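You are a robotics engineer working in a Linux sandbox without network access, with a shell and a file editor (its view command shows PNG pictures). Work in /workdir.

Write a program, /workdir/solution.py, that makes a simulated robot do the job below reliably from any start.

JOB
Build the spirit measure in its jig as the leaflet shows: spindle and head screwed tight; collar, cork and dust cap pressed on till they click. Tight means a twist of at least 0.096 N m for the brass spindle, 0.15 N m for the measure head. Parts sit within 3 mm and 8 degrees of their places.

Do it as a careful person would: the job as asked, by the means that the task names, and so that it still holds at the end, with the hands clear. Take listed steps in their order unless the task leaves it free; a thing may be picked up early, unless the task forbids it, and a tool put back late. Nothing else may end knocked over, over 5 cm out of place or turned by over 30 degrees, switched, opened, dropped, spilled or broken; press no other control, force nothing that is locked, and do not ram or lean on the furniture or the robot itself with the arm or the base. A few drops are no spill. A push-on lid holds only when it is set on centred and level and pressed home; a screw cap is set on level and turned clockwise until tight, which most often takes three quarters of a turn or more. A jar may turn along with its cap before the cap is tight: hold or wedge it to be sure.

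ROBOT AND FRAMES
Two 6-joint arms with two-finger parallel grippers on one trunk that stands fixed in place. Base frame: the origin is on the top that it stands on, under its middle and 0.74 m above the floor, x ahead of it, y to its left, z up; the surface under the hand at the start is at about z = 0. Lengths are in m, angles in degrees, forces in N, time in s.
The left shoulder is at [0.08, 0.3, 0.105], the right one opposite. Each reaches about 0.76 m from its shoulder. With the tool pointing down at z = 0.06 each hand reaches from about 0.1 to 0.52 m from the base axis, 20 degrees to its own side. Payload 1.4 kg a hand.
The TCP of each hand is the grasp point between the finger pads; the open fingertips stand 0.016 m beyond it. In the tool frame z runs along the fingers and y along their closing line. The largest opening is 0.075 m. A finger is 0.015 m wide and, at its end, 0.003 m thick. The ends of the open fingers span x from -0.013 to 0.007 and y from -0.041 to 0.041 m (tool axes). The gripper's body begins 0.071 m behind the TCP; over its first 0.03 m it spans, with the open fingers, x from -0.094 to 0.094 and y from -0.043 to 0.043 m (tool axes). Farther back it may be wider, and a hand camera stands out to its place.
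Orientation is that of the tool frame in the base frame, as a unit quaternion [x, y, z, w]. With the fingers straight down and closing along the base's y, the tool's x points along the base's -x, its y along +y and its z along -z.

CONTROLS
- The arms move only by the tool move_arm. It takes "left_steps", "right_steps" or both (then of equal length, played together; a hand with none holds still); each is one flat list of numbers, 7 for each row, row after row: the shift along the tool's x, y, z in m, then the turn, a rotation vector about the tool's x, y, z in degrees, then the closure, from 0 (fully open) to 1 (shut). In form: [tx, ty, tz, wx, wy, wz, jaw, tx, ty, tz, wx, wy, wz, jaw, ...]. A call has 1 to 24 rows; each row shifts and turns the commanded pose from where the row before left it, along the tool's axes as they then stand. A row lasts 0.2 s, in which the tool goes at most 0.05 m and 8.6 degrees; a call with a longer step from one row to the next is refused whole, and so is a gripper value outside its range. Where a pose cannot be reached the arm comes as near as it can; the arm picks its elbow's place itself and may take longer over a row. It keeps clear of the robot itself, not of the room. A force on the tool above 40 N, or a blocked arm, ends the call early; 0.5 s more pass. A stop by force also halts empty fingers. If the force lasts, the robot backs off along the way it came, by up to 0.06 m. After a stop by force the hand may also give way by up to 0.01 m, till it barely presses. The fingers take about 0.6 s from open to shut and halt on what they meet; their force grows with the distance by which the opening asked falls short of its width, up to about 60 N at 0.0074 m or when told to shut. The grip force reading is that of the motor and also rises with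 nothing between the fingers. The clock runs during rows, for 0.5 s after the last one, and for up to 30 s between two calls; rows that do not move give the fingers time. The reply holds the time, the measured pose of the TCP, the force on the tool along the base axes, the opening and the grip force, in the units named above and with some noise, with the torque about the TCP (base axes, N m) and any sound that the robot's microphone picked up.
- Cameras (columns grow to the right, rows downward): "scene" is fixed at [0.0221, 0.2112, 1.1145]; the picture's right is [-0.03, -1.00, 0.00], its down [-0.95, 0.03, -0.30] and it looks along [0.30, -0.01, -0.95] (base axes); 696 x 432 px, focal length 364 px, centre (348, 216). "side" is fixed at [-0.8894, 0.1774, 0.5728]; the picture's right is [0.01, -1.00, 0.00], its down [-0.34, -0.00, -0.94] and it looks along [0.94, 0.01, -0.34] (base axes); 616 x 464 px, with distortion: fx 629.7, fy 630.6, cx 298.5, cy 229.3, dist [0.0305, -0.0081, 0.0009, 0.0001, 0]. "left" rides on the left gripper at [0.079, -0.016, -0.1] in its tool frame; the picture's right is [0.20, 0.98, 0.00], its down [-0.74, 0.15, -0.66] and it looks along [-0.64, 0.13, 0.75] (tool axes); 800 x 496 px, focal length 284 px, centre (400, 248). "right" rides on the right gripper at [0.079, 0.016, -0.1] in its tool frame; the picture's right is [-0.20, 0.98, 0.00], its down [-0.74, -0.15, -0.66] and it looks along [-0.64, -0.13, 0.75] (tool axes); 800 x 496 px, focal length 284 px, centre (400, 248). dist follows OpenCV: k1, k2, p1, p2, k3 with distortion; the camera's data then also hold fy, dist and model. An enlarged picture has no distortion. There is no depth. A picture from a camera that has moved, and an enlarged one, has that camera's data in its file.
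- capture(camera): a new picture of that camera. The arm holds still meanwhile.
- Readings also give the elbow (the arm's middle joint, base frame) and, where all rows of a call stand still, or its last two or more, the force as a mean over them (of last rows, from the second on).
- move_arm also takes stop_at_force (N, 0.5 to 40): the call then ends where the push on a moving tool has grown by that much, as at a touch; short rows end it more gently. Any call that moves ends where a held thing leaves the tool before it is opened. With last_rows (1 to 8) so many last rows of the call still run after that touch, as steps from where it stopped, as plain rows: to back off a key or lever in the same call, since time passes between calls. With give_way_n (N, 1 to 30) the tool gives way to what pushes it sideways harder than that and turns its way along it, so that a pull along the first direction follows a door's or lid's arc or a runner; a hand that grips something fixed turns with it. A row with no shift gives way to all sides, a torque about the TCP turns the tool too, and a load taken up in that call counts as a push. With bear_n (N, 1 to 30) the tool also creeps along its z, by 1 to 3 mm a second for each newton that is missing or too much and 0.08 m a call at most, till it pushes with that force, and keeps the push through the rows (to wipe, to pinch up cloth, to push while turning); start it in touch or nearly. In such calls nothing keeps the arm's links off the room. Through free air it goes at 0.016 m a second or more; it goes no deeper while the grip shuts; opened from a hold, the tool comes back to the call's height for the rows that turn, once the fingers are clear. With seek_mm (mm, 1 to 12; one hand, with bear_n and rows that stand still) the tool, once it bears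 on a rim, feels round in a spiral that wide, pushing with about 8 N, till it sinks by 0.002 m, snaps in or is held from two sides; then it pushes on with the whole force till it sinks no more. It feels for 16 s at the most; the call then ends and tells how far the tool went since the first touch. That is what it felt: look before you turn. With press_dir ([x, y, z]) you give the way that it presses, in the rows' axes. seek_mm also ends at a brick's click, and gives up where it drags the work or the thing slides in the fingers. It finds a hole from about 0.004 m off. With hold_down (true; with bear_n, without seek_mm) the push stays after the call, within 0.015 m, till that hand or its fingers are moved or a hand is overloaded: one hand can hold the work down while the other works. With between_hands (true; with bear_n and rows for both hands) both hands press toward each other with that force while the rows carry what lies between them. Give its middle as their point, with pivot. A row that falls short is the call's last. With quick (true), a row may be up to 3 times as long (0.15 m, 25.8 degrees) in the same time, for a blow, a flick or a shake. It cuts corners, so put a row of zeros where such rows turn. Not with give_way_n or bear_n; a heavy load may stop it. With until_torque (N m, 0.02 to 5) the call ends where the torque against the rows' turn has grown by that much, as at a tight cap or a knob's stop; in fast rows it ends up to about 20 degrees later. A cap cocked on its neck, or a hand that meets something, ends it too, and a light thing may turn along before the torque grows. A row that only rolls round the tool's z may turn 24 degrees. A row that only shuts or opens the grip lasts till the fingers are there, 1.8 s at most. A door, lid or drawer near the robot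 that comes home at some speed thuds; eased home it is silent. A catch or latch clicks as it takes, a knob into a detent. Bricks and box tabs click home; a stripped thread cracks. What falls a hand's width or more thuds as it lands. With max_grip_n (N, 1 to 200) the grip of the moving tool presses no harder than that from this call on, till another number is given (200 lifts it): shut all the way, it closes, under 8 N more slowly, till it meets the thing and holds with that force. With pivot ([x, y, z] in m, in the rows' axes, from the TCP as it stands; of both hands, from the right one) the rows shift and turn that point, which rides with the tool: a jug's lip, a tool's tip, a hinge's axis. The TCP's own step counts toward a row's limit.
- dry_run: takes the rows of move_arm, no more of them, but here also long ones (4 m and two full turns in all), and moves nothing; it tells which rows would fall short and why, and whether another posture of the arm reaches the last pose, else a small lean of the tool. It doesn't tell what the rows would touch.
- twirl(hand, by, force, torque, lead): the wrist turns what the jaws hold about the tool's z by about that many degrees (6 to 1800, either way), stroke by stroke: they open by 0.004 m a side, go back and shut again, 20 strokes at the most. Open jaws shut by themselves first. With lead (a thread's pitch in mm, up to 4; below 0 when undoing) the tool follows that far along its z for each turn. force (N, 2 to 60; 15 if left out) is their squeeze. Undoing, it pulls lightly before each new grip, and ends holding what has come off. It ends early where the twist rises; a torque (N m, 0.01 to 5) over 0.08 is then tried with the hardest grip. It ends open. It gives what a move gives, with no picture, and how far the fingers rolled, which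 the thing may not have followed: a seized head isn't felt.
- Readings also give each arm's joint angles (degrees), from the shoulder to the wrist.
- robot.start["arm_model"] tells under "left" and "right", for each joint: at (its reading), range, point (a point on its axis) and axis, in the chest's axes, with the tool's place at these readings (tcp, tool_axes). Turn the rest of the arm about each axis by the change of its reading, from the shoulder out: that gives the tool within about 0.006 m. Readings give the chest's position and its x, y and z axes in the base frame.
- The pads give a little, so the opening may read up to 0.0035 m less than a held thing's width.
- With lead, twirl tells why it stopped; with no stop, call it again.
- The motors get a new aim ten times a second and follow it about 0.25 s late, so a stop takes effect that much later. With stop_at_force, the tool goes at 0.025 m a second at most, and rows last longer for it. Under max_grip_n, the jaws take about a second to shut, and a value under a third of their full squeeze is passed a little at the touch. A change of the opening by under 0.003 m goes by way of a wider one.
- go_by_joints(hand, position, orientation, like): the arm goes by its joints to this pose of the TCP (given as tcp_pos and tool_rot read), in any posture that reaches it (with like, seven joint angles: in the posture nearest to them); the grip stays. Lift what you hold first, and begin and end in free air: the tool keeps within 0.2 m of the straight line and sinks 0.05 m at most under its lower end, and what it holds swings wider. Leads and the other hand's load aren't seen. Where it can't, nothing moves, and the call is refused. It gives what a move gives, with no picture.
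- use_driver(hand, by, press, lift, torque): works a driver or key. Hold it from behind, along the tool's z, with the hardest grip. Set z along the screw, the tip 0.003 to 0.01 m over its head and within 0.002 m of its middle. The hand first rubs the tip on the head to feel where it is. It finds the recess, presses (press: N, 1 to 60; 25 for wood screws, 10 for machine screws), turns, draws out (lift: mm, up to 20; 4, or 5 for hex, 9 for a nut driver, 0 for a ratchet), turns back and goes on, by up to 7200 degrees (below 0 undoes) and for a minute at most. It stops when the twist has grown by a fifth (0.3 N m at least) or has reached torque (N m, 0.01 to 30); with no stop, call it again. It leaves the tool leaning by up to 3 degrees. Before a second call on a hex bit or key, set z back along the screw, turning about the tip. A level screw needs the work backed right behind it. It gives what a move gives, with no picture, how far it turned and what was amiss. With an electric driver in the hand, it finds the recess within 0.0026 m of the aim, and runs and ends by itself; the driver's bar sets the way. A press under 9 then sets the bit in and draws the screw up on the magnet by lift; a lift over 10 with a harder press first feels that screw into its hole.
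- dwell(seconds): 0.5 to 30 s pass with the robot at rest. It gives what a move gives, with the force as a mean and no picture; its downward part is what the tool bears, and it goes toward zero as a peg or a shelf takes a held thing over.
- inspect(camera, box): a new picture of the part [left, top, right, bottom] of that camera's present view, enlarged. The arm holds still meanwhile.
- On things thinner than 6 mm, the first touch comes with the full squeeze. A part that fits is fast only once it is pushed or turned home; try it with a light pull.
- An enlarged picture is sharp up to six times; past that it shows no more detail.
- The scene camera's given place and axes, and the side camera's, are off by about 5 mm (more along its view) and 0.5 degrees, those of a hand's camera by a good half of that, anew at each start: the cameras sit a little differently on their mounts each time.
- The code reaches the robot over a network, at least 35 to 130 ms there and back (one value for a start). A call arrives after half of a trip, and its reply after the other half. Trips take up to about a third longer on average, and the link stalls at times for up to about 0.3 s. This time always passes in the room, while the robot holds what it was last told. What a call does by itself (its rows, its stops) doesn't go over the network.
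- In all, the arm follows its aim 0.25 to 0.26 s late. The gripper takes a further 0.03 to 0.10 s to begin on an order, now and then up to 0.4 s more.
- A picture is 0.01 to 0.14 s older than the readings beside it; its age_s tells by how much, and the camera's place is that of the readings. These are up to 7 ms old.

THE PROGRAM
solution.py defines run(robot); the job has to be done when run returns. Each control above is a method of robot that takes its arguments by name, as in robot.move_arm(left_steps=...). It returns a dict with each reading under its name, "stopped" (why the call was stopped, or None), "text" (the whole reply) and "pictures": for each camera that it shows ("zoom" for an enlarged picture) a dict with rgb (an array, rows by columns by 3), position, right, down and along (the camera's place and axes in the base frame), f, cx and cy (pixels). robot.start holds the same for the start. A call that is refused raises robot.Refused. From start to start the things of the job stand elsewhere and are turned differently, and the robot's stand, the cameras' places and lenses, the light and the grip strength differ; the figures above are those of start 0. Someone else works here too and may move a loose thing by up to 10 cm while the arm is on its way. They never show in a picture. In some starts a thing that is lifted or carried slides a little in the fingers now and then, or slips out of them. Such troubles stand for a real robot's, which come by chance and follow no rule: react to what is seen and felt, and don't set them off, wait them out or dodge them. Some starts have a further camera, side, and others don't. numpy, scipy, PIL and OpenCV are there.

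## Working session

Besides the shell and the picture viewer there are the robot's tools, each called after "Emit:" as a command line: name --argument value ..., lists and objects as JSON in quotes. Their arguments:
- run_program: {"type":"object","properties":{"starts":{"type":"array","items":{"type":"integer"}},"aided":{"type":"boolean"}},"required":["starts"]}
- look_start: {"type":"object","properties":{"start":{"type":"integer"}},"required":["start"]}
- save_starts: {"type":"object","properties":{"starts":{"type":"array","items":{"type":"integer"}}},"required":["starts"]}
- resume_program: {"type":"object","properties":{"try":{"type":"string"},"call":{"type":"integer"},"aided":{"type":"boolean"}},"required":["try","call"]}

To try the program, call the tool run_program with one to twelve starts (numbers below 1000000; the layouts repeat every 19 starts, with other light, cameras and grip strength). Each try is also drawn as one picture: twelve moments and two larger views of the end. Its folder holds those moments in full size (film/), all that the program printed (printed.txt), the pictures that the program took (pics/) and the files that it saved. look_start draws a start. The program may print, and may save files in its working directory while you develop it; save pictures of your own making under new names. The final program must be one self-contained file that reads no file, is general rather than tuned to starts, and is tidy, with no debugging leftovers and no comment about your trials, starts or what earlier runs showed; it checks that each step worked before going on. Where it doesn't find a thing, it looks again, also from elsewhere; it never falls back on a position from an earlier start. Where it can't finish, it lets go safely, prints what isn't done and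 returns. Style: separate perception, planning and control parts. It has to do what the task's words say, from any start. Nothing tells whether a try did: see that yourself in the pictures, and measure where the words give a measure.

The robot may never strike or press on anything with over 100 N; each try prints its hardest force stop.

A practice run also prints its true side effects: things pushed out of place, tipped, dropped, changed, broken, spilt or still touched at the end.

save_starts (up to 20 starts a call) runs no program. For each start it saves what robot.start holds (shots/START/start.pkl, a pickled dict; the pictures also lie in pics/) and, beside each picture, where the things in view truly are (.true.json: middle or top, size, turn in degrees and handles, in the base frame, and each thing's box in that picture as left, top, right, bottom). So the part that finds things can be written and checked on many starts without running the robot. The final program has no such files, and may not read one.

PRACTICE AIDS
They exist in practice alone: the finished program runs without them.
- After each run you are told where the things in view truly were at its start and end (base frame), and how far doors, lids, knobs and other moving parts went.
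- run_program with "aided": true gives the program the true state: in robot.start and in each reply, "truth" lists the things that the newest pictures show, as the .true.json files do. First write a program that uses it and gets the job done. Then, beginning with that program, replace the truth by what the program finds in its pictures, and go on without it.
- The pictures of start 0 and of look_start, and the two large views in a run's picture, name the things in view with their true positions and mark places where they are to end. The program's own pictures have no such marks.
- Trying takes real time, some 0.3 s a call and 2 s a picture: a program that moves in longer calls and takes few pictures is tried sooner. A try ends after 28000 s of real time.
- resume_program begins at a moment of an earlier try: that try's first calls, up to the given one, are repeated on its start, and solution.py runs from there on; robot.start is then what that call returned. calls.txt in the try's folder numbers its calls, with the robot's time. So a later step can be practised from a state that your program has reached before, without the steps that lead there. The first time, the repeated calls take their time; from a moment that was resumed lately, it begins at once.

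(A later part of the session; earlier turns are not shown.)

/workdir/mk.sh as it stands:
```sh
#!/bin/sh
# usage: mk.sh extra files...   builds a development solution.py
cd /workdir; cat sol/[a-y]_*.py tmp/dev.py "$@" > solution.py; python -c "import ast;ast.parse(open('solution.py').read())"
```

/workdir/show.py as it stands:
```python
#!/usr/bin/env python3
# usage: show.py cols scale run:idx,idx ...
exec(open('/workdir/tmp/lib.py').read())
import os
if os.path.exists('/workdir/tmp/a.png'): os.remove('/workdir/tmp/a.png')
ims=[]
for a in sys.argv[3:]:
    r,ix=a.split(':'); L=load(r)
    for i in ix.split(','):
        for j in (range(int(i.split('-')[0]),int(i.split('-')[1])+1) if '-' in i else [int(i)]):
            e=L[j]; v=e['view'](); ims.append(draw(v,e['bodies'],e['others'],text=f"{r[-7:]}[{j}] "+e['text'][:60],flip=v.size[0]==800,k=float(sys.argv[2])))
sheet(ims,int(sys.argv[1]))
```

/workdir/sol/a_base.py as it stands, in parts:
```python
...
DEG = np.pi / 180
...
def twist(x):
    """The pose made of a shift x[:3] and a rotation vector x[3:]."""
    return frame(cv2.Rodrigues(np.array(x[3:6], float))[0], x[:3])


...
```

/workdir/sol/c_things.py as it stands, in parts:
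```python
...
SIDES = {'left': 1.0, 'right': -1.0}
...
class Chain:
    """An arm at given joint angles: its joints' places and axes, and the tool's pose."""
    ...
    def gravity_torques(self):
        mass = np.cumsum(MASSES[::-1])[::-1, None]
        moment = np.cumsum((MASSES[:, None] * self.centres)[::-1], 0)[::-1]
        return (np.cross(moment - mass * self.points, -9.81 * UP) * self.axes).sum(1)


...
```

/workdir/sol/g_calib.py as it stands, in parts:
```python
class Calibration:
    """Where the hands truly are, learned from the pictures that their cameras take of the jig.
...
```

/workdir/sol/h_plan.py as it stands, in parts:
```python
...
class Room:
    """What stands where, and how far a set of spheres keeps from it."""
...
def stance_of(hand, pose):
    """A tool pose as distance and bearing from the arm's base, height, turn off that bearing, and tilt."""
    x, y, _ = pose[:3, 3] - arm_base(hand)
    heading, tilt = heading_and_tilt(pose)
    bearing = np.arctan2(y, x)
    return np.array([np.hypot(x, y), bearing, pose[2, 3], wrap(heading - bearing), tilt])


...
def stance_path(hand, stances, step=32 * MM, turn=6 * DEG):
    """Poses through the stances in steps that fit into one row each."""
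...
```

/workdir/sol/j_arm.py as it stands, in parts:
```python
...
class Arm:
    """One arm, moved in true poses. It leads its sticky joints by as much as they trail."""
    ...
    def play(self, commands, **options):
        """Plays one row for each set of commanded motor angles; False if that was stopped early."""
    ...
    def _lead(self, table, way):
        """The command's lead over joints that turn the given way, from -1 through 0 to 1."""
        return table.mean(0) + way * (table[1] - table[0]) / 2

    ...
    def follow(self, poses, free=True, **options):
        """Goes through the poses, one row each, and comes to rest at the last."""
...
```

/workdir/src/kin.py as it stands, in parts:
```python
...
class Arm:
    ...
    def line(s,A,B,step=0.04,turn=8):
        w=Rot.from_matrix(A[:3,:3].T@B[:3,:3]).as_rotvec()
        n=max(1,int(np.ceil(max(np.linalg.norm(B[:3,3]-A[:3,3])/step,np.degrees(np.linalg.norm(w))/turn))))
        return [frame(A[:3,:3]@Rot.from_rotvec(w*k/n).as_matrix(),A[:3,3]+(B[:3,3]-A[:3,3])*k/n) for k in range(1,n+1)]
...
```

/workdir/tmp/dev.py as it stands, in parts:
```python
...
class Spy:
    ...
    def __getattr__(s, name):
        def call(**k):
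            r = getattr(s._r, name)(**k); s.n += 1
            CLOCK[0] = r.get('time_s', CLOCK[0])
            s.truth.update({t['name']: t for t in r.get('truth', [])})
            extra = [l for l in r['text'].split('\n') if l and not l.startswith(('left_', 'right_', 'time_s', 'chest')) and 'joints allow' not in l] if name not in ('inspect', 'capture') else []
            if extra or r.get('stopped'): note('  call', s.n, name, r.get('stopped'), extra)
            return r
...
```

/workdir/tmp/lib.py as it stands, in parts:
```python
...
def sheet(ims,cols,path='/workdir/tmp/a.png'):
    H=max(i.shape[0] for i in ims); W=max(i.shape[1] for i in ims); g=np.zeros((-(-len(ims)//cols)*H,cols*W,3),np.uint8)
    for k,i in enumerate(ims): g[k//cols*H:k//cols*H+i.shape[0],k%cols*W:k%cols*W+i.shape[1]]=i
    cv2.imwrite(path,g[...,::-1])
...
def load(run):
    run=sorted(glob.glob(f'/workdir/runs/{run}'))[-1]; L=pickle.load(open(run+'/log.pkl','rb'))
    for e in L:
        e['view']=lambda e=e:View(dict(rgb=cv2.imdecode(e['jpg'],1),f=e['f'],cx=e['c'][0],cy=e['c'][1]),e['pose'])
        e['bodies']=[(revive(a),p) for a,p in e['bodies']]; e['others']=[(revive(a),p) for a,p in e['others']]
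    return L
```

Emit:
run_program --starts '[13,16,9]' --aided true

```text
start 13: the program crashed; ended at 147 s after 103 calls; force stops 0; side effects: none; picture: runs/010_start13/film.png
truly, at the start (base frame, m): push bar middle [0.244, -0.285, 0.025], turned -122.0 degrees; return spring middle [0.155, -0.127, 0.009], turned 85.0 degrees; chrome housing middle [0.406, 0.29, 0.011], turned 128.0 degrees; red seal middle [0.404, 0.034, 0.015], turned -87.0 degrees; sight tube middle [0.134, -0.029, 0.017], turned -5.0 degrees; green seal middle [0.401, 0.108, 0.015], turned -87.0 degrees; brass spindle middle [0.414, -0.19, 0.027], turned 172.0 degrees; measure head middle [0.262, -0.404, 0.031], turned 43.0 degrees; copper collar middle [0.393, -0.374, 0.006], turned -120.0 degrees; tapered cork middle [0.424, -0.284, 0.014], turned -25.0 degrees; dust cap middle [0.159, -0.21, 0.007], turned -159.0 degrees; seal rest middle [0.403, 0.071, 0.006], turned -87.0 degrees; leaflet middle [0.603, -0.136, 0.133], turned -101.0 degrees
truly, at the end (base frame, m): push bar middle [0.315, -0.15, 0.045], turned -90.0 degrees; return spring middle [0.315, -0.15, 0.043], turned 78.0 degrees; chrome housing middle [0.406, 0.29, 0.011], turned 128.0 degrees; red seal middle [0.404, 0.034, 0.015], turned -87.0 degrees; sight tube middle [0.134, -0.029, 0.017], turned -5.0 degrees; green seal middle [0.401, 0.108, 0.015], turned -87.0 degrees; brass spindle middle [0.414, -0.19, 0.027], turned 172.0 degrees; measure head middle [0.262, -0.404, 0.031], turned 43.0 degrees; copper collar middle [0.393, -0.374, 0.006], turned -120.0 degrees; tapered cork middle [0.424, -0.284, 0.014], turned -25.0 degrees; dust cap middle [0.159, -0.21, 0.007], turned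 -159.0 degrees; seal rest middle [0.403, 0.071, 0.006], turned -87.0 degrees
Traceback (most recent call last):
  File "solution.py", line 1939, in run
    handler.take(a, name, take); handler.put_down(a, name, put, spot)
    ~~~~~~~~~~~~^^^^^^^^^^^^^^^
  File "solution.py", line 1698, in take
    raise Failure(f'the {name} is not where it was seen')
<run_path>.Failure: the chrome housing is not where it was seen

start 16: the program crashed; ended at 70 s after 44 calls; force stops 0; side effects: none; picture: runs/010_start16/film.png
truly, at the start (base frame, m): push bar middle [0.372, 0.365, 0.025], turned 104.0 degrees; return spring middle [0.323, 0.4, 0.009], turned 93.0 degrees; chrome housing middle [0.465, 0.495, 0.011], turned 95.0 degrees; red seal middle [0.348, 0.551, 0.015], turned -99.0 degrees; sight tube middle [0.312, -0.081, 0.017], turned -4.0 degrees; green seal middle [0.359, 0.624, 0.015], turned -99.0 degrees; brass spindle middle [0.224, 0.632, 0.027], turned -98.0 degrees; measure head middle [0.441, 0.302, 0.031], turned -83.0 degrees; copper collar middle [0.199, -0.098, 0.006], turned 102.0 degrees; tapered cork middle [0.279, 0.137, 0.014], turned -66.0 degrees; dust cap middle [0.164, 0.141, 0.007], turned 47.0 degrees; seal rest middle [0.354, 0.588, 0.006], turned -99.0 degrees
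truly, at the end (base frame, m): push bar middle [0.372, 0.365, 0.025], turned 104.0 degrees; return spring middle [0.323, 0.4, 0.009], turned 93.0 degrees; chrome housing middle [0.465, 0.495, 0.011], turned 95.0 degrees; red seal middle [0.348, 0.551, 0.015], turned -99.0 degrees; sight tube middle [0.312, -0.081, 0.017], turned -4.0 degrees; green seal middle [0.359, 0.624, 0.015], turned -99.0 degrees; brass spindle middle [0.224, 0.632, 0.027], turned -98.0 degrees; measure head middle [0.441, 0.302, 0.031], turned -83.0 degrees; copper collar middle [0.199, -0.098, 0.006], turned 102.0 degrees; tapered cork middle [0.279, 0.137, 0.014], turned -66.0 degrees; dust cap middle [0.164, 0.141, 0.007], turned 47.0 degrees; seal rest middle [0.354, 0.588, 0.006], turned -99.0 degrees; leaflet middle [0.647, 0.235, 0.133], turned -89.0 degrees
Traceback (most recent call last):
  File "solution.py", line 1942, in run
    handler.take(a, name, g)
    ~~~~~~~~~~~~^^^^^^^^^^^^
  File "solution.py", line 1698, in take
    raise Failure(f'the {name} is not where it was seen')
<run_path>.Failure: the push bar is not where it was seen

start 9: the program crashed; ended at 0 s after 1 calls; force stops 0; side effects: none; picture: runs/010_start9/film.png
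truly, at the start (base frame, m): push bar middle [0.292, 0.036, 0.025], turned 155.0 degrees; return spring middle [0.1, -0.091, 0.009], turned 29.0 degrees; chrome housing middle [0.234, -0.181, 0.011], turned 32.0 degrees; red seal middle [0.189, 0.126, 0.015], turned -48.0 degrees; sight tube middle [0.479, -0.231, 0.017], turned 166.0 degrees; green seal middle [0.14, 0.181, 0.015], turned -48.0 degrees; brass spindle middle [0.363, 0.075, 0.027], turned -115.0 degrees; measure head middle [0.399, -0.2, 0.031], turned -101.0 degrees; copper collar middle [0.422, -0.046, 0.006], turned -148.0 degrees; tapered cork middle [0.244, -0.27, 0.014], turned 56.0 degrees; dust cap middle [0.33, -0.364, 0.007], turned 57.0 degrees; seal rest middle [0.165, 0.154, 0.006], turned -48.0 degrees; leaflet middle [0.5, 0.176, 0.133], turned -44.0 degrees
truly, at the end (base frame, m): push bar middle [0.292, 0.036, 0.025], turned 155.0 degrees; return spring middle [0.1, -0.091, 0.009], turned 29.0 degrees; chrome housing middle [0.234, -0.181, 0.011], turned 32.0 degrees; red seal middle [0.189, 0.126, 0.015], turned -48.0 degrees; sight tube middle [0.479, -0.231, 0.017], turned 166.0 degrees; green seal middle [0.14, 0.181, 0.015], turned -48.0 degrees; brass spindle middle [0.363, 0.075, 0.027], turned -115.0 degrees; measure head middle [0.399, -0.2, 0.031], turned -101.0 degrees; copper collar middle [0.422, -0.046, 0.006], turned -148.0 degrees; tapered cork middle [0.244, -0.27, 0.014], turned 56.0 degrees; dust cap middle [0.33, -0.364, 0.007], turned 57.0 degrees; seal rest middle [0.165, 0.154, 0.006], turned -48.0 degrees; leaflet middle [0.5, 0.176, 0.133], turned -44.0 degrees
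Traceback (most recent call last):
  File "solution.py", line 1916, in run
    for a in arms.values(): look.park(a)
                            ~~~~~~~~~^^^
  File "solution.py", line 1597, in park
    arm.travel(parking_pose(self.room, arm.hand))
    ~~~~~~~~~~^^^^^^^^^^^^^^^^^^^^^^^^^^^^^^^^^^^
  File "solution.py", line 1432, in travel
    return self.follow(plan_route(self.room, self.hand, self.pose, goal, self.spheres()))
                       ~~~~~~~~~~^^^^^^^^^^^^^^^^^^^^^^^^^^^^^^^^^^^^^^^^^^^^^^^^^^^^^^^
  File "solution.py", line 1115, in plan_route
    raise Failure(f'the {hand} hand has no free way')
<run_path>.Failure: the left hand has no free way
```

```bash
cd /workdir && sed -i "s/and 'joints allow' not in l/and 'joints allow' not in l/" tmp/dev.py; cut -c1-230 runs/010_start13/notes.txt | grep -v "joints allow"; cut -c1-200 runs/010_start16/notes.txt | grep -v "joints allow" | tail -12; wc -l solution.py sol/*
```

```text
[0]     9 scene
[1]    20 mount left 0.71 [-1.39  2.81  3.23  5.18 -3.55 -1.55]
[2]    21 mount left 0.72 [-1.47  2.75  3.39  2.73 -4.62 -4.35]
[3]    23 mount left 0.78 [-1.4   2.74  3.29  3.63 -4.58 -3.91]
[4]    23 jig left 0.78 [  7.04   8.64 -15.46   1.06  -2.45  -2.3 ]
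[5]    26 jig left 0.61 [-2.35  0.54  2.17  0.22  0.11 -0.33]
[6]    31 jig left 0.65 [ 1.9  -1.53 -1.1  -0.28 -0.24  0.05]
[7]    34 jig left 0.68 [ 0.69  0.32  0.15  0.3   0.28 -0.04]
   34 left [-0.05 -0.57 -0.28 -1.54 -1.1  -1.78  0.    0.07  0.05  0.34  0.26  0.   -0.13 -0.   -0.   -0.08 -0.05 -0.11] [-0.6   0.5   0.31] [-0.02 -0.13 -0.04] [ 323.27 -148.65]
[8]    50 mount right 0.87 [-2.97  1.74  0.31  3.44 -5.29  3.98]
[9]    51 mount right 0.84 [-2.97  1.73  0.27  3.1  -5.23  3.56]
[10]    52 mount right 0.86 [-2.89  1.75  0.15  3.22 -6.21  4.07]
[11]    52 jig right 0.65 [-2.   17.45 -4.86  3.29 -1.17 -2.28]
[12]    56 jig right 0.65 [-7.98  2.16 -8.3   0.05  1.59  0.38]
[13]    59 jig right 0.71 [ 1.12  1.51 -0.57  0.29 -0.89  0.47]
[14]    66 jig right 0.63 [ 0.23  0.11  0.58  0.65 -0.31  0.15]
   66 right [ 0.46 -0.18 -0.29 -1.19  1.09 -2.51  0.    0.02  0.09  0.33 -0.04 -0.   -0.21  0.    0.   -0.08  0.05 -0.08] [-0.09 -0.57  0.03] [ 0.31 -0.42  0.04] [ 319.23 -151.91]
   66 ===== push bar call 45
   66 grasp right 10.00 -10.34
[15]    70 locate push bar 0.59 [ 4.76 -3.39 -1.26] z -0.76
[16]    70 locate push bar 0.64 [-0.14 -0.05  0.28] z -0.48
   70 reach [  3.27  -1.97 -56.24] [-0.4, 0.9, -0.4]
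[17]    73 locate push bar 0.66 [-0.9   0.86  0.76] z 0.27
   73 reach [0.09 1.7  0.78] [1.7, 0.5, 0.0]
   75 reach [-0.31 -0.47 -2.14] [-1.8, 0.2, 0.5]
   76 reach [0.84 0.13 2.08] [1.2, 0.6, -2.1]
   77 reach [-1.27 -0.24 -2.64] [-2.4, 0.8, -0.2]
   80 shut push bar 12.20 17.00
[18]    82 held push bar 0.58 [ 3.98 -0.26 33.42] [ 0.53 -0.26  0.29] [-9.07  0.49]
[19]    86 held push bar 0.72 [ 3.8  -0.18 33.67] [-0.18  0.08  0.26] [-8.94  0.36]
[20]    86 stack 0.67 [ 0.84  0.31 -0.04 -0.61 -0.21  0.12]
[21]    88 held push bar 0.71 [ 3.79 -0.16 33.78] [-0.01  0.01  0.11] [-9.    0.28]
[22]    88 stack 0.67 [ 1.16  0.68  0.14 -0.1  -0.29  0.14]
   88 line [1.12 1.47 0.25] [ 0.23 -0.05  0.31] over 2.06
   89 line [ 0.16 -0.14  0.35] [-0.14  0.09  0.23] over 1.94
   91 dip h 28.47 off [-0.37  0.21] lean 0.76 yaw -0.09 w 12.10 [-3.2, -1.3, -0.1] [0.0, 0.01, 0.0] [-0.02  0.82 -0.23 -0.01 -0.1   0.09]
   93 lower h 18.98 off [-0.21 -0.19] lean 0.11 yaw 0.52 w 12.10 [2.3, 1.8, 1.8] [0.01, 0.0, 0.06] [ 0.05 -0.12  0.01 -0.28 -0.02  0.45]
[23]    96 seat push bar 0.69 0.59 [  -0.26   -0.46   19.51    0.14   -0.65 -179.99]
   96 TRUTH [('push bar', array([20., 69.]), 0, [0.315, -0.15])]
   96 ===== return spring call 68
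   96 grasp right 10.00 46.23
[24]    99 locate return spring 0.54 [ 3.9   1.17 -0.61] z -0.61
[25]    99 locate return spring 0.55 [ 0.44  0.51 -0.82] z -1.43
   99 reach [  5.79  -0.92 -51.21] [2.4, -0.9, -1.2]
[26]   102 locate return spring 0.61 [ 0.98  1.38 -1.05] z -2.47
  102 reach [ 1.96  0.35 -1.85] [-0.5, -0.7, -1.2]
  104 reach [ 1.96  0.19 -0.83] [-1.3, -1.2, 0.5]
  105 reach [ 1.97  0.27 -0.82] [0.6, -0.2, -0.8]
  106 reach [ 1.92  0.31 -0.83] [-1.1, 0.0, -1.1]
  109 shut return spring 18.10 16.00
[27]   112 held return spring 0.64 [-0.22 -0.41 20.63] [-0.69 -0.41 -1.23] [-9.14  0.16]
[28]   115 held return spring 0.63 [ 0.14 -0.55 21.1 ] [ 0.36 -0.14  0.47] [-7.05  0.5 ]
[29]   115 stack 0.69 [ 1.46  0.92 -0.04  0.02 -0.26  0.18]
  115 guide 0.60 269 [ -0.21  -0.53  19.51  -0.26   0.76 179.94]
[30]   118 held return spring 0.62 [ 0.01 -0.57 21.51] [-0.13 -0.02  0.41] [-7.32  0.53]
[31]   118 stack 0.67 [-0.35  0.19  0.12 -0.11 -0.12  0.09]
  118 guide 0.56 246 [ -0.25  -0.51  19.53  -0.09   0.79 179.95]
  118 line [-1.11 -3.02 -0.01] [-0.55 -0.27  0.41] over 4.51
  120 line [-0.26 -0.57 -0.01] [ 0.13 -0.42  0.44] over 4.38
  121 line [ 1.14  0.06 -0.  ] [ 0.33 -0.73  0.42] over 4.54
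[32]   122 held return spring 0.76 [-0.65 -0.67 22.91] [-0.65 -0.1   1.4 ] [-8.2   0.37]
[33]   122 stack 0.69 [-0.1   0.27  0.09 -0.11 -0.14  0.08]
  122 guide 0.55 246 [ -0.24  -0.51  19.53  -0.13   0.72 179.99]
  122 line [-3.93 -2.02 -0.02] [ 0.26 -0.59  0.53] over 3.31
  124 line [-2.74 -1.06 -0.01] [-0.37  0.48 -0.29] over 2.89
  125 line [-0.64 -0.14 -0.  ] [-0.21  0.06 -0.33] over 3.06
[34]   126 held return spring 0.75 [-0.89 -0.66 23.35] [-0.24  0.01  0.43] [-8.38  0.28]
[35]   126 stack 0.67 [ 0.63 -0.43  0.28 -0.16 -0.24 -0.03]
  126 guide 0.55 237 [ -0.23  -0.53  19.53  -0.17   0.79 179.96]
  126 line [ 0.08  0.68 -0.  ] [ 0.01 -0.31 -0.3 ] over 2.81
  128 line [-0.15  0.21 -0.  ] [-0.1  -0.31 -0.37] over 2.62
  129 dip h 57.12 off [ 0.43 -0.03] lean 1.31 yaw 0.43 w 18.20 [-3.2, -1.2, -0.2] [-0.01, -0.04, 0.01] [ 0.01  0.83 -0.22 -0.08 -0.09  0.1 ]
  132 lower h 42.70 off [-1.69  1.78] lean 1.37 yaw -0.20 w 18.10 [-1.1, -0.4, 4.3] [-0.01, 0.03, -0.03] [ 0.01  1.4   0.56 -0.9   0.03 -0.21]
[36]   135 seat return spring 0.66 0.69 [ -0.28  -0.55  34.35  -2.92  -2.7  -22.  ]
  135 TRUTH [('return spring', array([34., 52.]), 0, [0.315, -0.15])]
  135 ===== chrome housing call 100
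  142 relay left 0.00 [ 0.23 -0.03  0.  ]
[37]   147 locate chrome housing 0.34 [4.28 0.02 1.65] z 2.15
   34 right [-0.5  -0.23  0.22  1.99 -0.08  1.15  0.    0.04  0.07  0.23  0.39  0.   -0.15 -0.01  0.   -0.09 -0.07 -0.17] [ 0.04 -0.3   0.29] [0.07 0.01 0.03] [310.54 248.19]
[8]    48 mount left 0.86 [ 0.18 -0.23  1.72 -4.64 -2.02 -1.73]
[9]    49 mount left 0.80 [ 0.2  -0.21  1.7  -3.7  -1.74 -0.79]
[10]    50 mount left 0.86 [ 0.15 -0.2   1.78 -3.28 -1.4  -0.43]
[11]    50 jig left 0.62 [  7.22  11.65 -10.32   4.69  -0.25  -0.1 ]
[12]    55 jig left 0.55 [ 2.09 -5.41  4.81 -0.7   0.65 -0.51]
[13]    58 jig left 0.57 [-1.89  0.47 -2.56  0.64  0.82 -0.12]
[14]    64 jig left 0.58 [-2.22  1.26  0.13  0.66  0.09 -0.05]
   64 left [-2.64 -0.37 -0.72 -3.1  -0.98 -0.76  0.    0.04  0.06  0.41  0.04  0.   -0.09 -0.    0.   -0.1  -0.07 -0.08] [ 0.07 -0.14  0.07] [-0.15 -0.45  0.01] [327.5  241.05]
   64 ===== push bar call 42
   64 grasp left 10.00 11.77
[15]    70 locate push bar 0.27 [19.92 -2.21 -5.6 ] z -5.10
  1948 solution.py
    90 sol/a_base.py
   106 sol/b_shapes.py
   259 sol/c_things.py
   180 sol/d_edges.py
   160 sol/e_find.py
    56 sol/f_jig.py
    76 sol/g_calib.py
   219 sol/h_plan.py
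   140 sol/i_carry.py
   215 sol/j_arm.py
   104 sol/l_survey.py
    78 sol/m_eyes.py
   190 sol/n_hands.py
  3821 total
```

```bash
cd /workdir && ./show.py 3 0.8 010_start13:17,26,27,28,30,32,34,36,37 010_start16:15 010_start13:19,23
```

```text
(no output)
```

View /workdir/tmp/a.png

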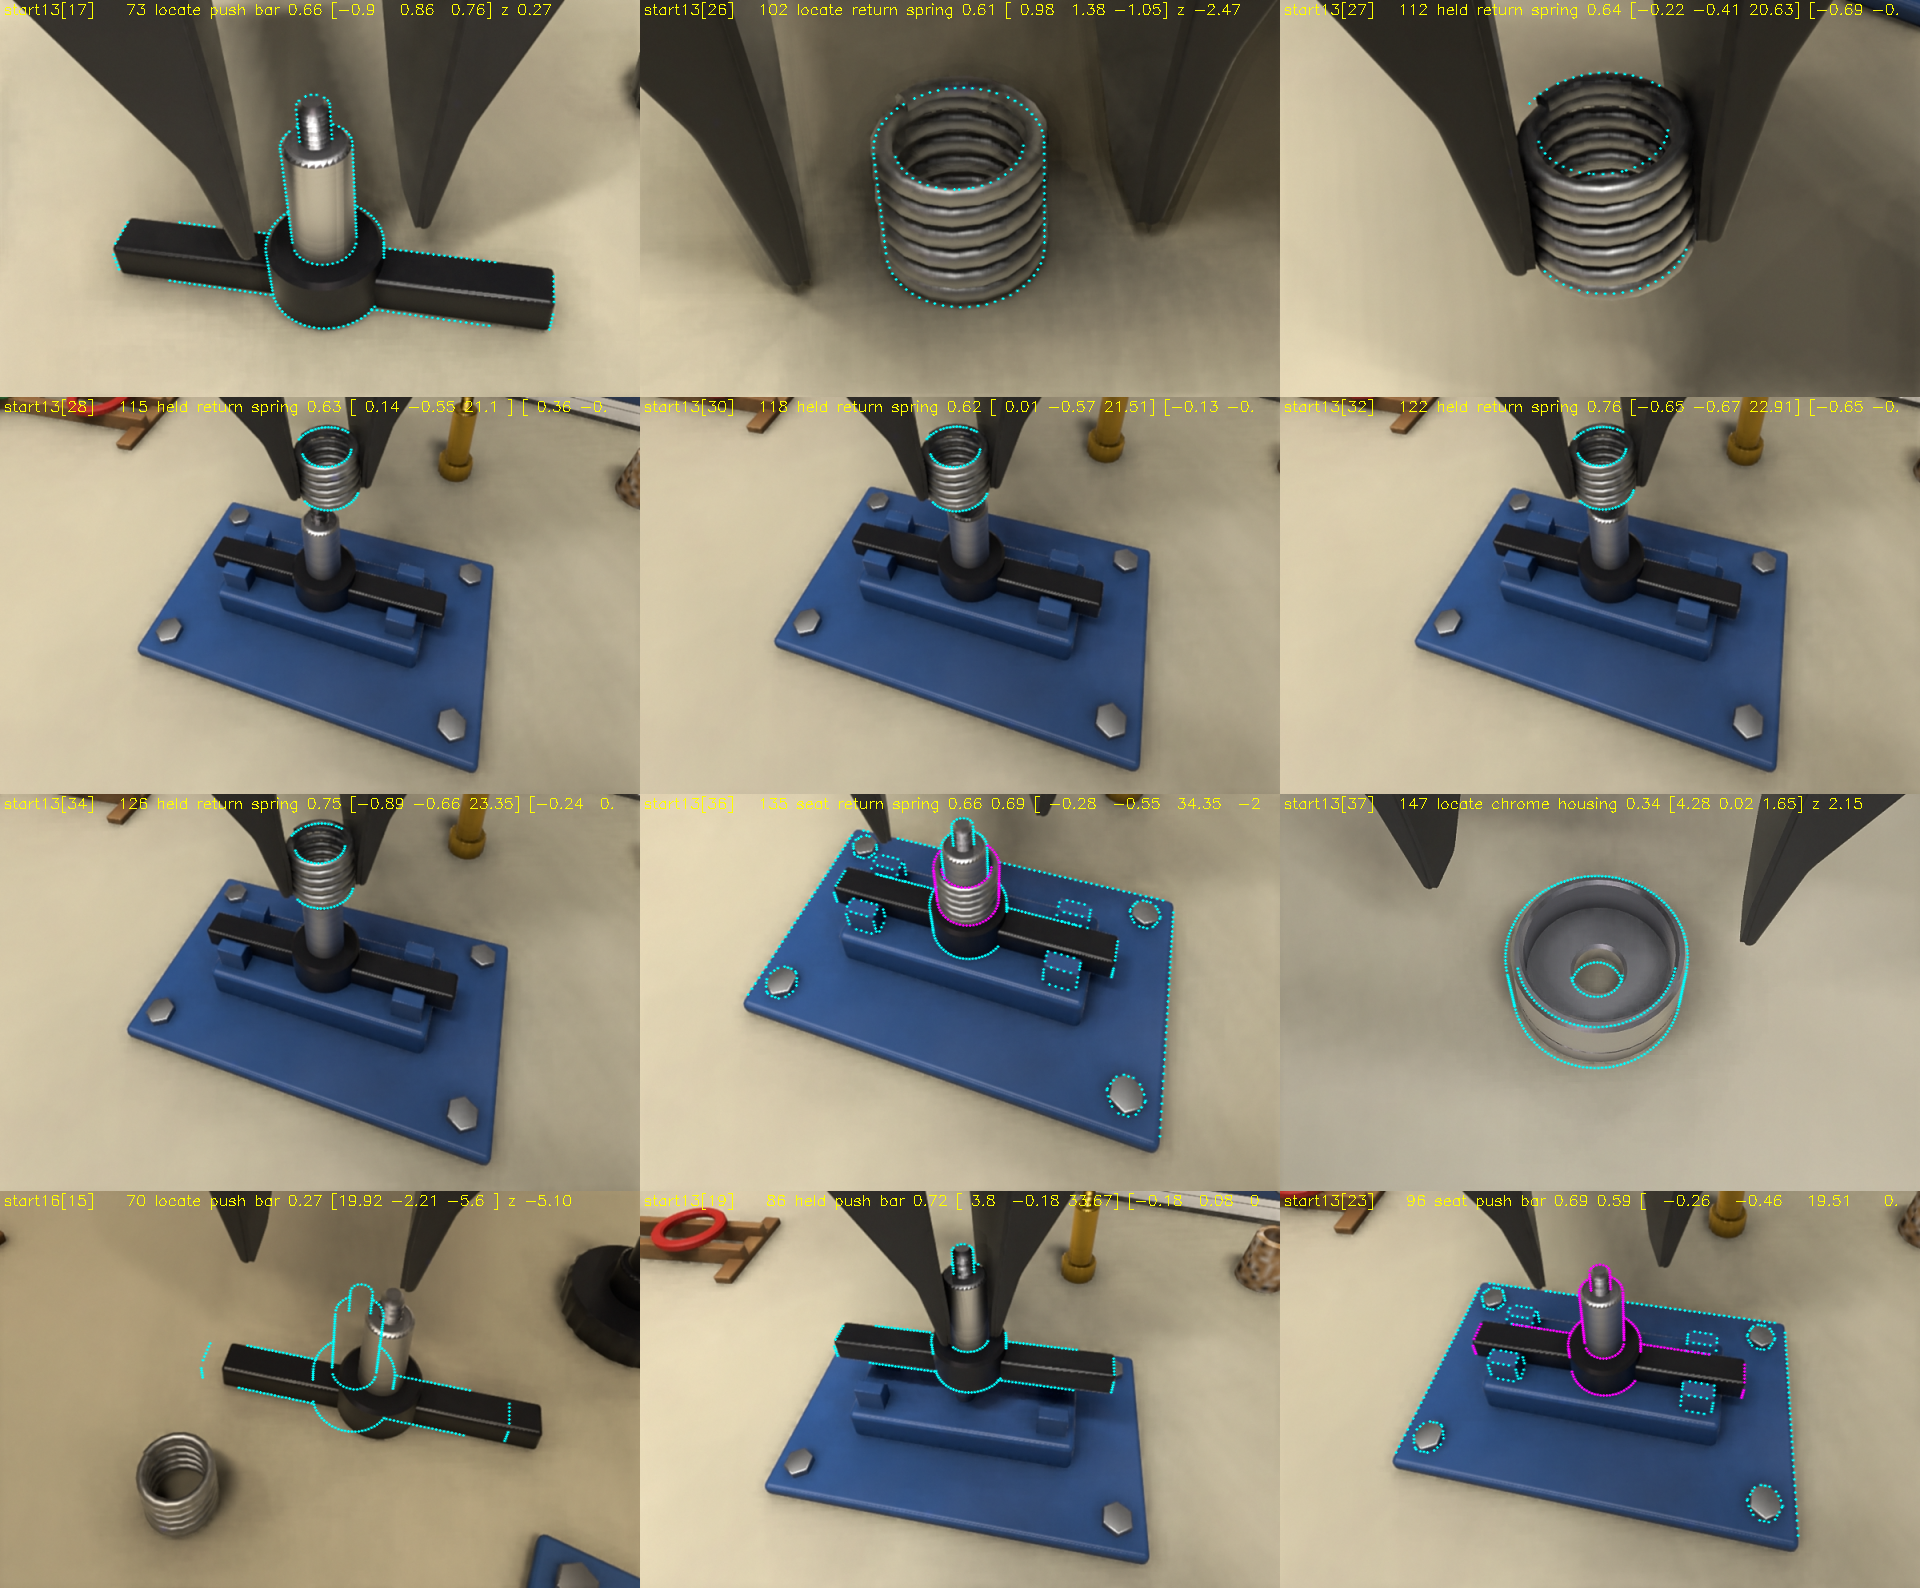

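```bash
cd /workdir && cat > tmp/run_c.py <<'E'
def run(robot):
    robot = Spy(robot); rng = np.random.default_rng(1); D = []
    room = Room(Calibration()); arms = {h: Arm(robot, h, room) for h in SIDES}
    for h, a in arms.items():
        for k, st in enumerate(([.34, 0, .13, 0, .17], [.24, 0, .15, .5, .2], [.44, 0, .13, -.3, .35])):
            st = np.array(st); st[1] = -.3 * SIDES[h]
            a.follow(stance_path(h, [stance_of(h, a.pose), st])); q0 = a.joints.copy()
            for sgn in (1, -1, 1, -1):
                q = a.joints.copy(); w = sgn * np.array([1, -1, 1, -1, 1, 1]); goal = q0 + w * 2.0 * DEG
                c = [q + (goal - q) * t + a._lead(a.drag, w) for t in (.33, .66, .9, 1, 1)]
                a.play(c + [goal + a._lead(a.drag, 0)]); D.append((h, k, 'drag', q, c[-1], a.joints.copy(), Chain(h, q).gravity_torques()))
            a.follow([Chain(h, q0).tool @ twist([0, 0, -.003, 0, 0, 0]), Chain(h, q0).tool])
            for i in range(24):
                q = a.joints.copy(); rows = 1 + i % 2
                w = np.where(abs(q - q0) > .8 * DEG, np.sign(q0 - q), rng.choice([-1, 1], 6)) * (rng.random(6) < .85)
                pulse = q + a._lead(a.drag, w) + w * rng.uniform(-.1, 1.0 if rows == 2 else 1.8, 6) * DEG
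                a.play([pulse] * rows + [q + a._lead(a.drag, 0)]); D.append((h, k, rows, q, pulse, a.joints.copy(), w))
    pickle.dump(D, open('d.pkl', 'wb'))
E
./mk.sh tmp/run_c.py
```

```text
(no output)
```

Emit:
run_program --starts '[13,5,10]'

```text
start 13: the program ran to its end; ended at 220 s after 180 calls; force stops 0; side effects: none; picture: runs/011_start13/film.png
truly, at the start (base frame, m): push bar middle [0.244, -0.285, 0.025], turned -122.0 degrees; return spring middle [0.155, -0.127, 0.009], turned 85.0 degrees; chrome housing middle [0.406, 0.29, 0.011], turned 128.0 degrees; red seal middle [0.404, 0.034, 0.015], turned -87.0 degrees; sight tube middle [0.134, -0.029, 0.017], turned -5.0 degrees; green seal middle [0.401, 0.108, 0.015], turned -87.0 degrees; brass spindle middle [0.414, -0.19, 0.027], turned 172.0 degrees; measure head middle [0.262, -0.404, 0.031], turned 43.0 degrees; copper collar middle [0.393, -0.374, 0.006], turned -120.0 degrees; tapered cork middle [0.424, -0.284, 0.014], turned -25.0 degrees; dust cap middle [0.159, -0.21, 0.007], turned -159.0 degrees; seal rest middle [0.403, 0.071, 0.006], turned -87.0 degrees; leaflet middle [0.603, -0.136, 0.133], turned -101.0 degrees
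truly, at the end (base frame, m): push bar middle [0.244, -0.285, 0.025], turned -122.0 degrees; return spring middle [0.155, -0.127, 0.009], turned 85.0 degrees; chrome housing middle [0.406, 0.29, 0.011], turned 128.0 degrees; red seal middle [0.404, 0.034, 0.015], turned -87.0 degrees; sight tube middle [0.134, -0.029, 0.017], turned -5.0 degrees; green seal middle [0.401, 0.108, 0.015], turned -87.0 degrees; brass spindle middle [0.414, -0.19, 0.027], turned 172.0 degrees; measure head middle [0.262, -0.404, 0.031], turned 43.0 degrees; copper collar middle [0.393, -0.374, 0.006], turned -120.0 degrees; tapered cork middle [0.424, -0.284, 0.014], turned -25.0 degrees; dust cap middle [0.159, -0.21, 0.007], turned -159.0 degrees; leaflet middle [0.603, -0.136, 0.133], turned -101.0 degrees; seal rest middle [0.403, 0.071, 0.006], turned -87.0 degrees

start 5: the program ran to its end; ended at 232 s after 180 calls; force stops 0; side effects: none; picture: runs/011_start5/film.png
truly, at the start (base frame, m): push bar middle [0.339, -0.031, 0.025], turned 100.0 degrees; return spring middle [0.379, 0.149, 0.009], turned 15.0 degrees; chrome housing middle [0.4, -0.194, 0.011], turned -2.0 degrees; red seal middle [0.23, -0.118, 0.015], turned -55.0 degrees; sight tube middle [0.224, -0.361, 0.017], turned -9.0 degrees; green seal middle [0.188, -0.057, 0.015], turned -55.0 degrees; brass spindle middle [0.188, -0.21, 0.027], turned 108.0 degrees; measure head middle [0.368, -0.328, 0.031], turned 47.0 degrees; copper collar middle [0.293, -0.354, 0.006], turned -111.0 degrees; tapered cork middle [0.104, -0.2, 0.014], turned 84.0 degrees; dust cap middle [0.329, -0.588, 0.007], turned -27.0 degrees; leaflet middle [0.558, -0.25, 0.133], turned -84.0 degrees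; seal rest middle [0.209, -0.088, 0.006], turned -55.0 degrees
truly, at the end (base frame, m): push bar middle [0.339, -0.031, 0.025], turned 100.0 degrees; return spring middle [0.379, 0.149, 0.009], turned 15.0 degrees; chrome housing middle [0.4, -0.194, 0.011], turned -2.0 degrees; red seal middle [0.23, -0.118, 0.015], turned -55.0 degrees; sight tube middle [0.224, -0.361, 0.017], turned -9.0 degrees; green seal middle [0.188, -0.057, 0.015], turned -55.0 degrees; brass spindle middle [0.188, -0.21, 0.027], turned 108.0 degrees; measure head middle [0.368, -0.328, 0.031], turned 47.0 degrees; copper collar middle [0.293, -0.354, 0.006], turned -111.0 degrees; tapered cork middle [0.104, -0.2, 0.014], turned 84.0 degrees; dust cap middle [0.329, -0.588, 0.007], turned -27.0 degrees; leaflet middle [0.558, -0.25, 0.133], turned -84.0 degrees; seal rest middle [0.209, -0.088, 0.006], turned -55.0 degrees

start 10: the program ran to its end; ended at 232 s after 180 calls; force stops 0; side effects: none; picture: runs/011_start10/film.png
truly, at the start (base frame, m): push bar middle [0.218, -0.357, 0.025], turned -73.0 degrees; return spring middle [0.404, 0.162, 0.009], turned -85.0 degrees; chrome housing middle [0.21, 0.226, 0.011], turned -29.0 degrees; red seal middle [0.346, 0.093, 0.015], turned -88.0 degrees; sight tube middle [0.464, -0.295, 0.017], turned 138.0 degrees; green seal middle [0.343, 0.167, 0.015], turned -88.0 degrees; brass spindle middle [0.401, -0.033, 0.027], turned -157.0 degrees; measure head middle [0.147, -0.149, 0.031], turned 172.0 degrees; copper collar middle [0.352, -0.261, 0.006], turned 18.0 degrees; tapered cork middle [0.386, -0.406, 0.014], turned 23.0 degrees; dust cap middle [0.242, -0.234, 0.007], turned 70.0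 degrees; seal rest middle [0.345, 0.13, 0.006], turned -88.0 degrees; leaflet middle [0.625, -0.06, 0.133], turned -89.0 degrees
truly, at the end (base frame, m): push bar middle [0.218, -0.357, 0.025], turned -73.0 degrees; return spring middle [0.404, 0.162, 0.009], turned -85.0 degrees; chrome housing middle [0.21, 0.226, 0.011], turned -29.0 degrees; red seal middle [0.346, 0.093, 0.015], turned -88.0 degrees; sight tube middle [0.464, -0.295, 0.017], turned 138.0 degrees; green seal middle [0.343, 0.167, 0.015], turned -88.0 degrees; brass spindle middle [0.401, -0.033, 0.027], turned -157.0 degrees; measure head middle [0.147, -0.149, 0.031], turned 172.0 degrees; copper collar middle [0.352, -0.261, 0.006], turned 18.0 degrees; tapered cork middle [0.386, -0.406, 0.014], turned 23.0 degrees; dust cap middle [0.242, -0.234, 0.007], turned 70.0 degrees; leaflet middle [0.625, -0.06, 0.133], turned -89.0 degrees; seal rest middle [0.345, 0.13, 0.006], turned -88.0 degrees
```

```bash
cd /workdir && cat > tmp/p1.py <<'E'
exec(open('tmp/lib.py').read())
im=np.full((1000,1800,3),255,np.uint8)
for si,s in enumerate((13,5,10)):
    D=pickle.load(open(f'runs/011_start{s}/d.pkl','rb'))
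    for h in SIDES:
        for k in range(3):
            d=[e for e in D if e[0]==h and e[1]==k]
            lag=np.array([(e[4]-e[5])/DEG for e in d if e[2]=='drag']); lo,hi=np.sort(lag,0)[:2].mean(0),np.sort(lag,0)[2:].mean(0)
            print(s,h[0],k,'mid',(lo+hi)/2,'half',(hi-lo)/2,'rep',np.maximum(np.ptp(np.sort(lag,0)[:2],axis=0),np.ptp(np.sort(lag,0)[2:],axis=0)))
            for e in d:
                if e[2]=='drag': continue
                for j in range(6):
                    a=(e[4]-e[3])[j]/DEG; m=(e[5]-e[3])[j]/DEG
                    x=int(j%3*600+300+a*90); y=int(j//3*500+250-m*200)
                    cv2.circle(im,(x,y),3,[(255,0,0),(0,150,0),(0,0,255)][si],-1 if e[2]==2 else 1)
for j in range(6):
    cx,cy=j%3*600+300,j//3*500+250
    for a in range(-3,4): cv2.line(im,(cx+a*90,cy-220),(cx+a*90,cy+220),(200,200,200))
    for m in (-1,-.5,0,.5,1): cv2.line(im,(cx-280,int(cy+m*200)),(cx+280,int(cy+m*200)),(200,200,200))
sheet([im],1)
E
python tmp/p1.py
```

```text
13 l 0 mid [-0.03 -0.24 -0.1  -0.04  0.04 -0.15] half [0.58 1.61 1.33 1.33 1.06 0.92] rep [0.13 0.18 0.28 0.15 0.21 0.14]
13 l 1 mid [-0.13  0.07 -0.39  0.15  0.04 -0.23] half [0.65 1.16 1.33 1.4  1.12 0.99] rep [0.12 0.11 0.16 0.28 0.09 0.11]
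13 l 2 mid [-0.08 -0.16 -0.28  0.07 -0.02 -0.12] half [0.62 1.79 1.28 1.35 1.2  1.02] rep [0.14 0.16 0.29 0.15 0.16 0.1 ]
13 r 0 mid [-0.02 -0.01 -0.37 -0.03  0.09  0.06] half [0.51 1.72 1.38 1.39 1.25 0.84] rep [0.09 0.27 0.56 0.38 0.05 0.19]
13 r 1 mid [ 0.11 -0.26  0.05 -0.22  0.15  0.17] half [0.46 1.13 1.25 1.25 1.36 0.9 ] rep [0.28 0.22 0.27 0.27 0.19 0.45]
13 r 2 mid [-0.01 -0.44  0.22 -0.25  0.1  -0.08] half [0.51 1.79 1.24 1.28 1.3  0.82] rep [0.07 0.33 0.78 0.35 0.1  0.2 ]
5 l 0 mid [-0.06 -0.22 -0.26  0.08 -0.07 -0.09] half [0.5  1.59 1.35 1.7  1.34 0.99] rep [0.21 0.33 0.44 0.17 0.11 0.09]
5 l 1 mid [-0.14 -0.21 -0.06 -0.12 -0.16 -0.1 ] half [0.6  1.09 1.23 1.59 1.38 1.08] rep [0.3  0.2  0.18 0.12 0.31 0.23]
5 l 2 mid [-0.15 -0.56  0.37 -0.47 -0.3  -0.18] half [0.52 1.79 1.16 1.5  1.32 1.  ] rep [0.04 0.17 0.14 0.31 0.19 0.4 ]
5 r 0 mid [ 0.07 -0.09 -0.31  0.12  0.07  0.08] half [0.62 1.67 1.32 1.35 1.31 1.19] rep [0.19 0.32 0.59 0.43 0.14 0.1 ]
5 r 1 mid [ 0.04 -0.13 -0.23  0.02  0.06  0.02] half [0.71 1.2  1.44 1.47 1.38 1.29] rep [0.06 0.17 0.48 0.28 0.13 0.08]
5 r 2 mid [ 0.05 -0.14 -0.37  0.18  0.08 -0.05] half [0.59 1.93 1.49 1.52 1.3  1.06] rep [0.05 0.13 0.23 0.17 0.1  0.07]
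10 l 0 mid [ 0.09 -0.25 -0.15 -0.07  0.1  -0.01] half [0.65 1.55 1.48 1.62 1.13 0.84] rep [0.39 0.36 0.72 0.38 0.26 0.29]
10 l 1 mid [ 0.04 -0.16 -0.19 -0.03  0.12  0.06] half [0.68 1.09 1.45 1.66 1.22 0.96] rep [0.09 0.15 0.14 0.14 0.08 0.09]
10 l 2 mid [-0.07 -0.31 -0.07 -0.21  0.09 -0.1 ] half [0.55 1.83 1.66 1.82 1.22 0.82] rep [0.08 0.16 0.13 0.26 0.08 0.18]
10 r 0 mid [-0.09 -0.38 -0.13 -0.01 -0.02 -0.13] half [0.53 1.64 1.13 1.12 1.32 1.16] rep [0.2  0.26 0.33 0.19 0.21 0.25]
10 r 1 mid [-0.2  -0.17 -0.27  0.07 -0.17 -0.3 ] half [0.61 1.2  1.24 1.17 1.3  1.29] rep [0.17 0.09 0.02 0.02 0.23 0.39]
10 r 2 mid [-0.02 -0.45  0.1  -0.18 -0.1  -0.11] half [0.49 1.91 1.29 1.35 1.22 1.12] rep [0.12 0.1  0.3  0.28 0.2  0.2 ]
```

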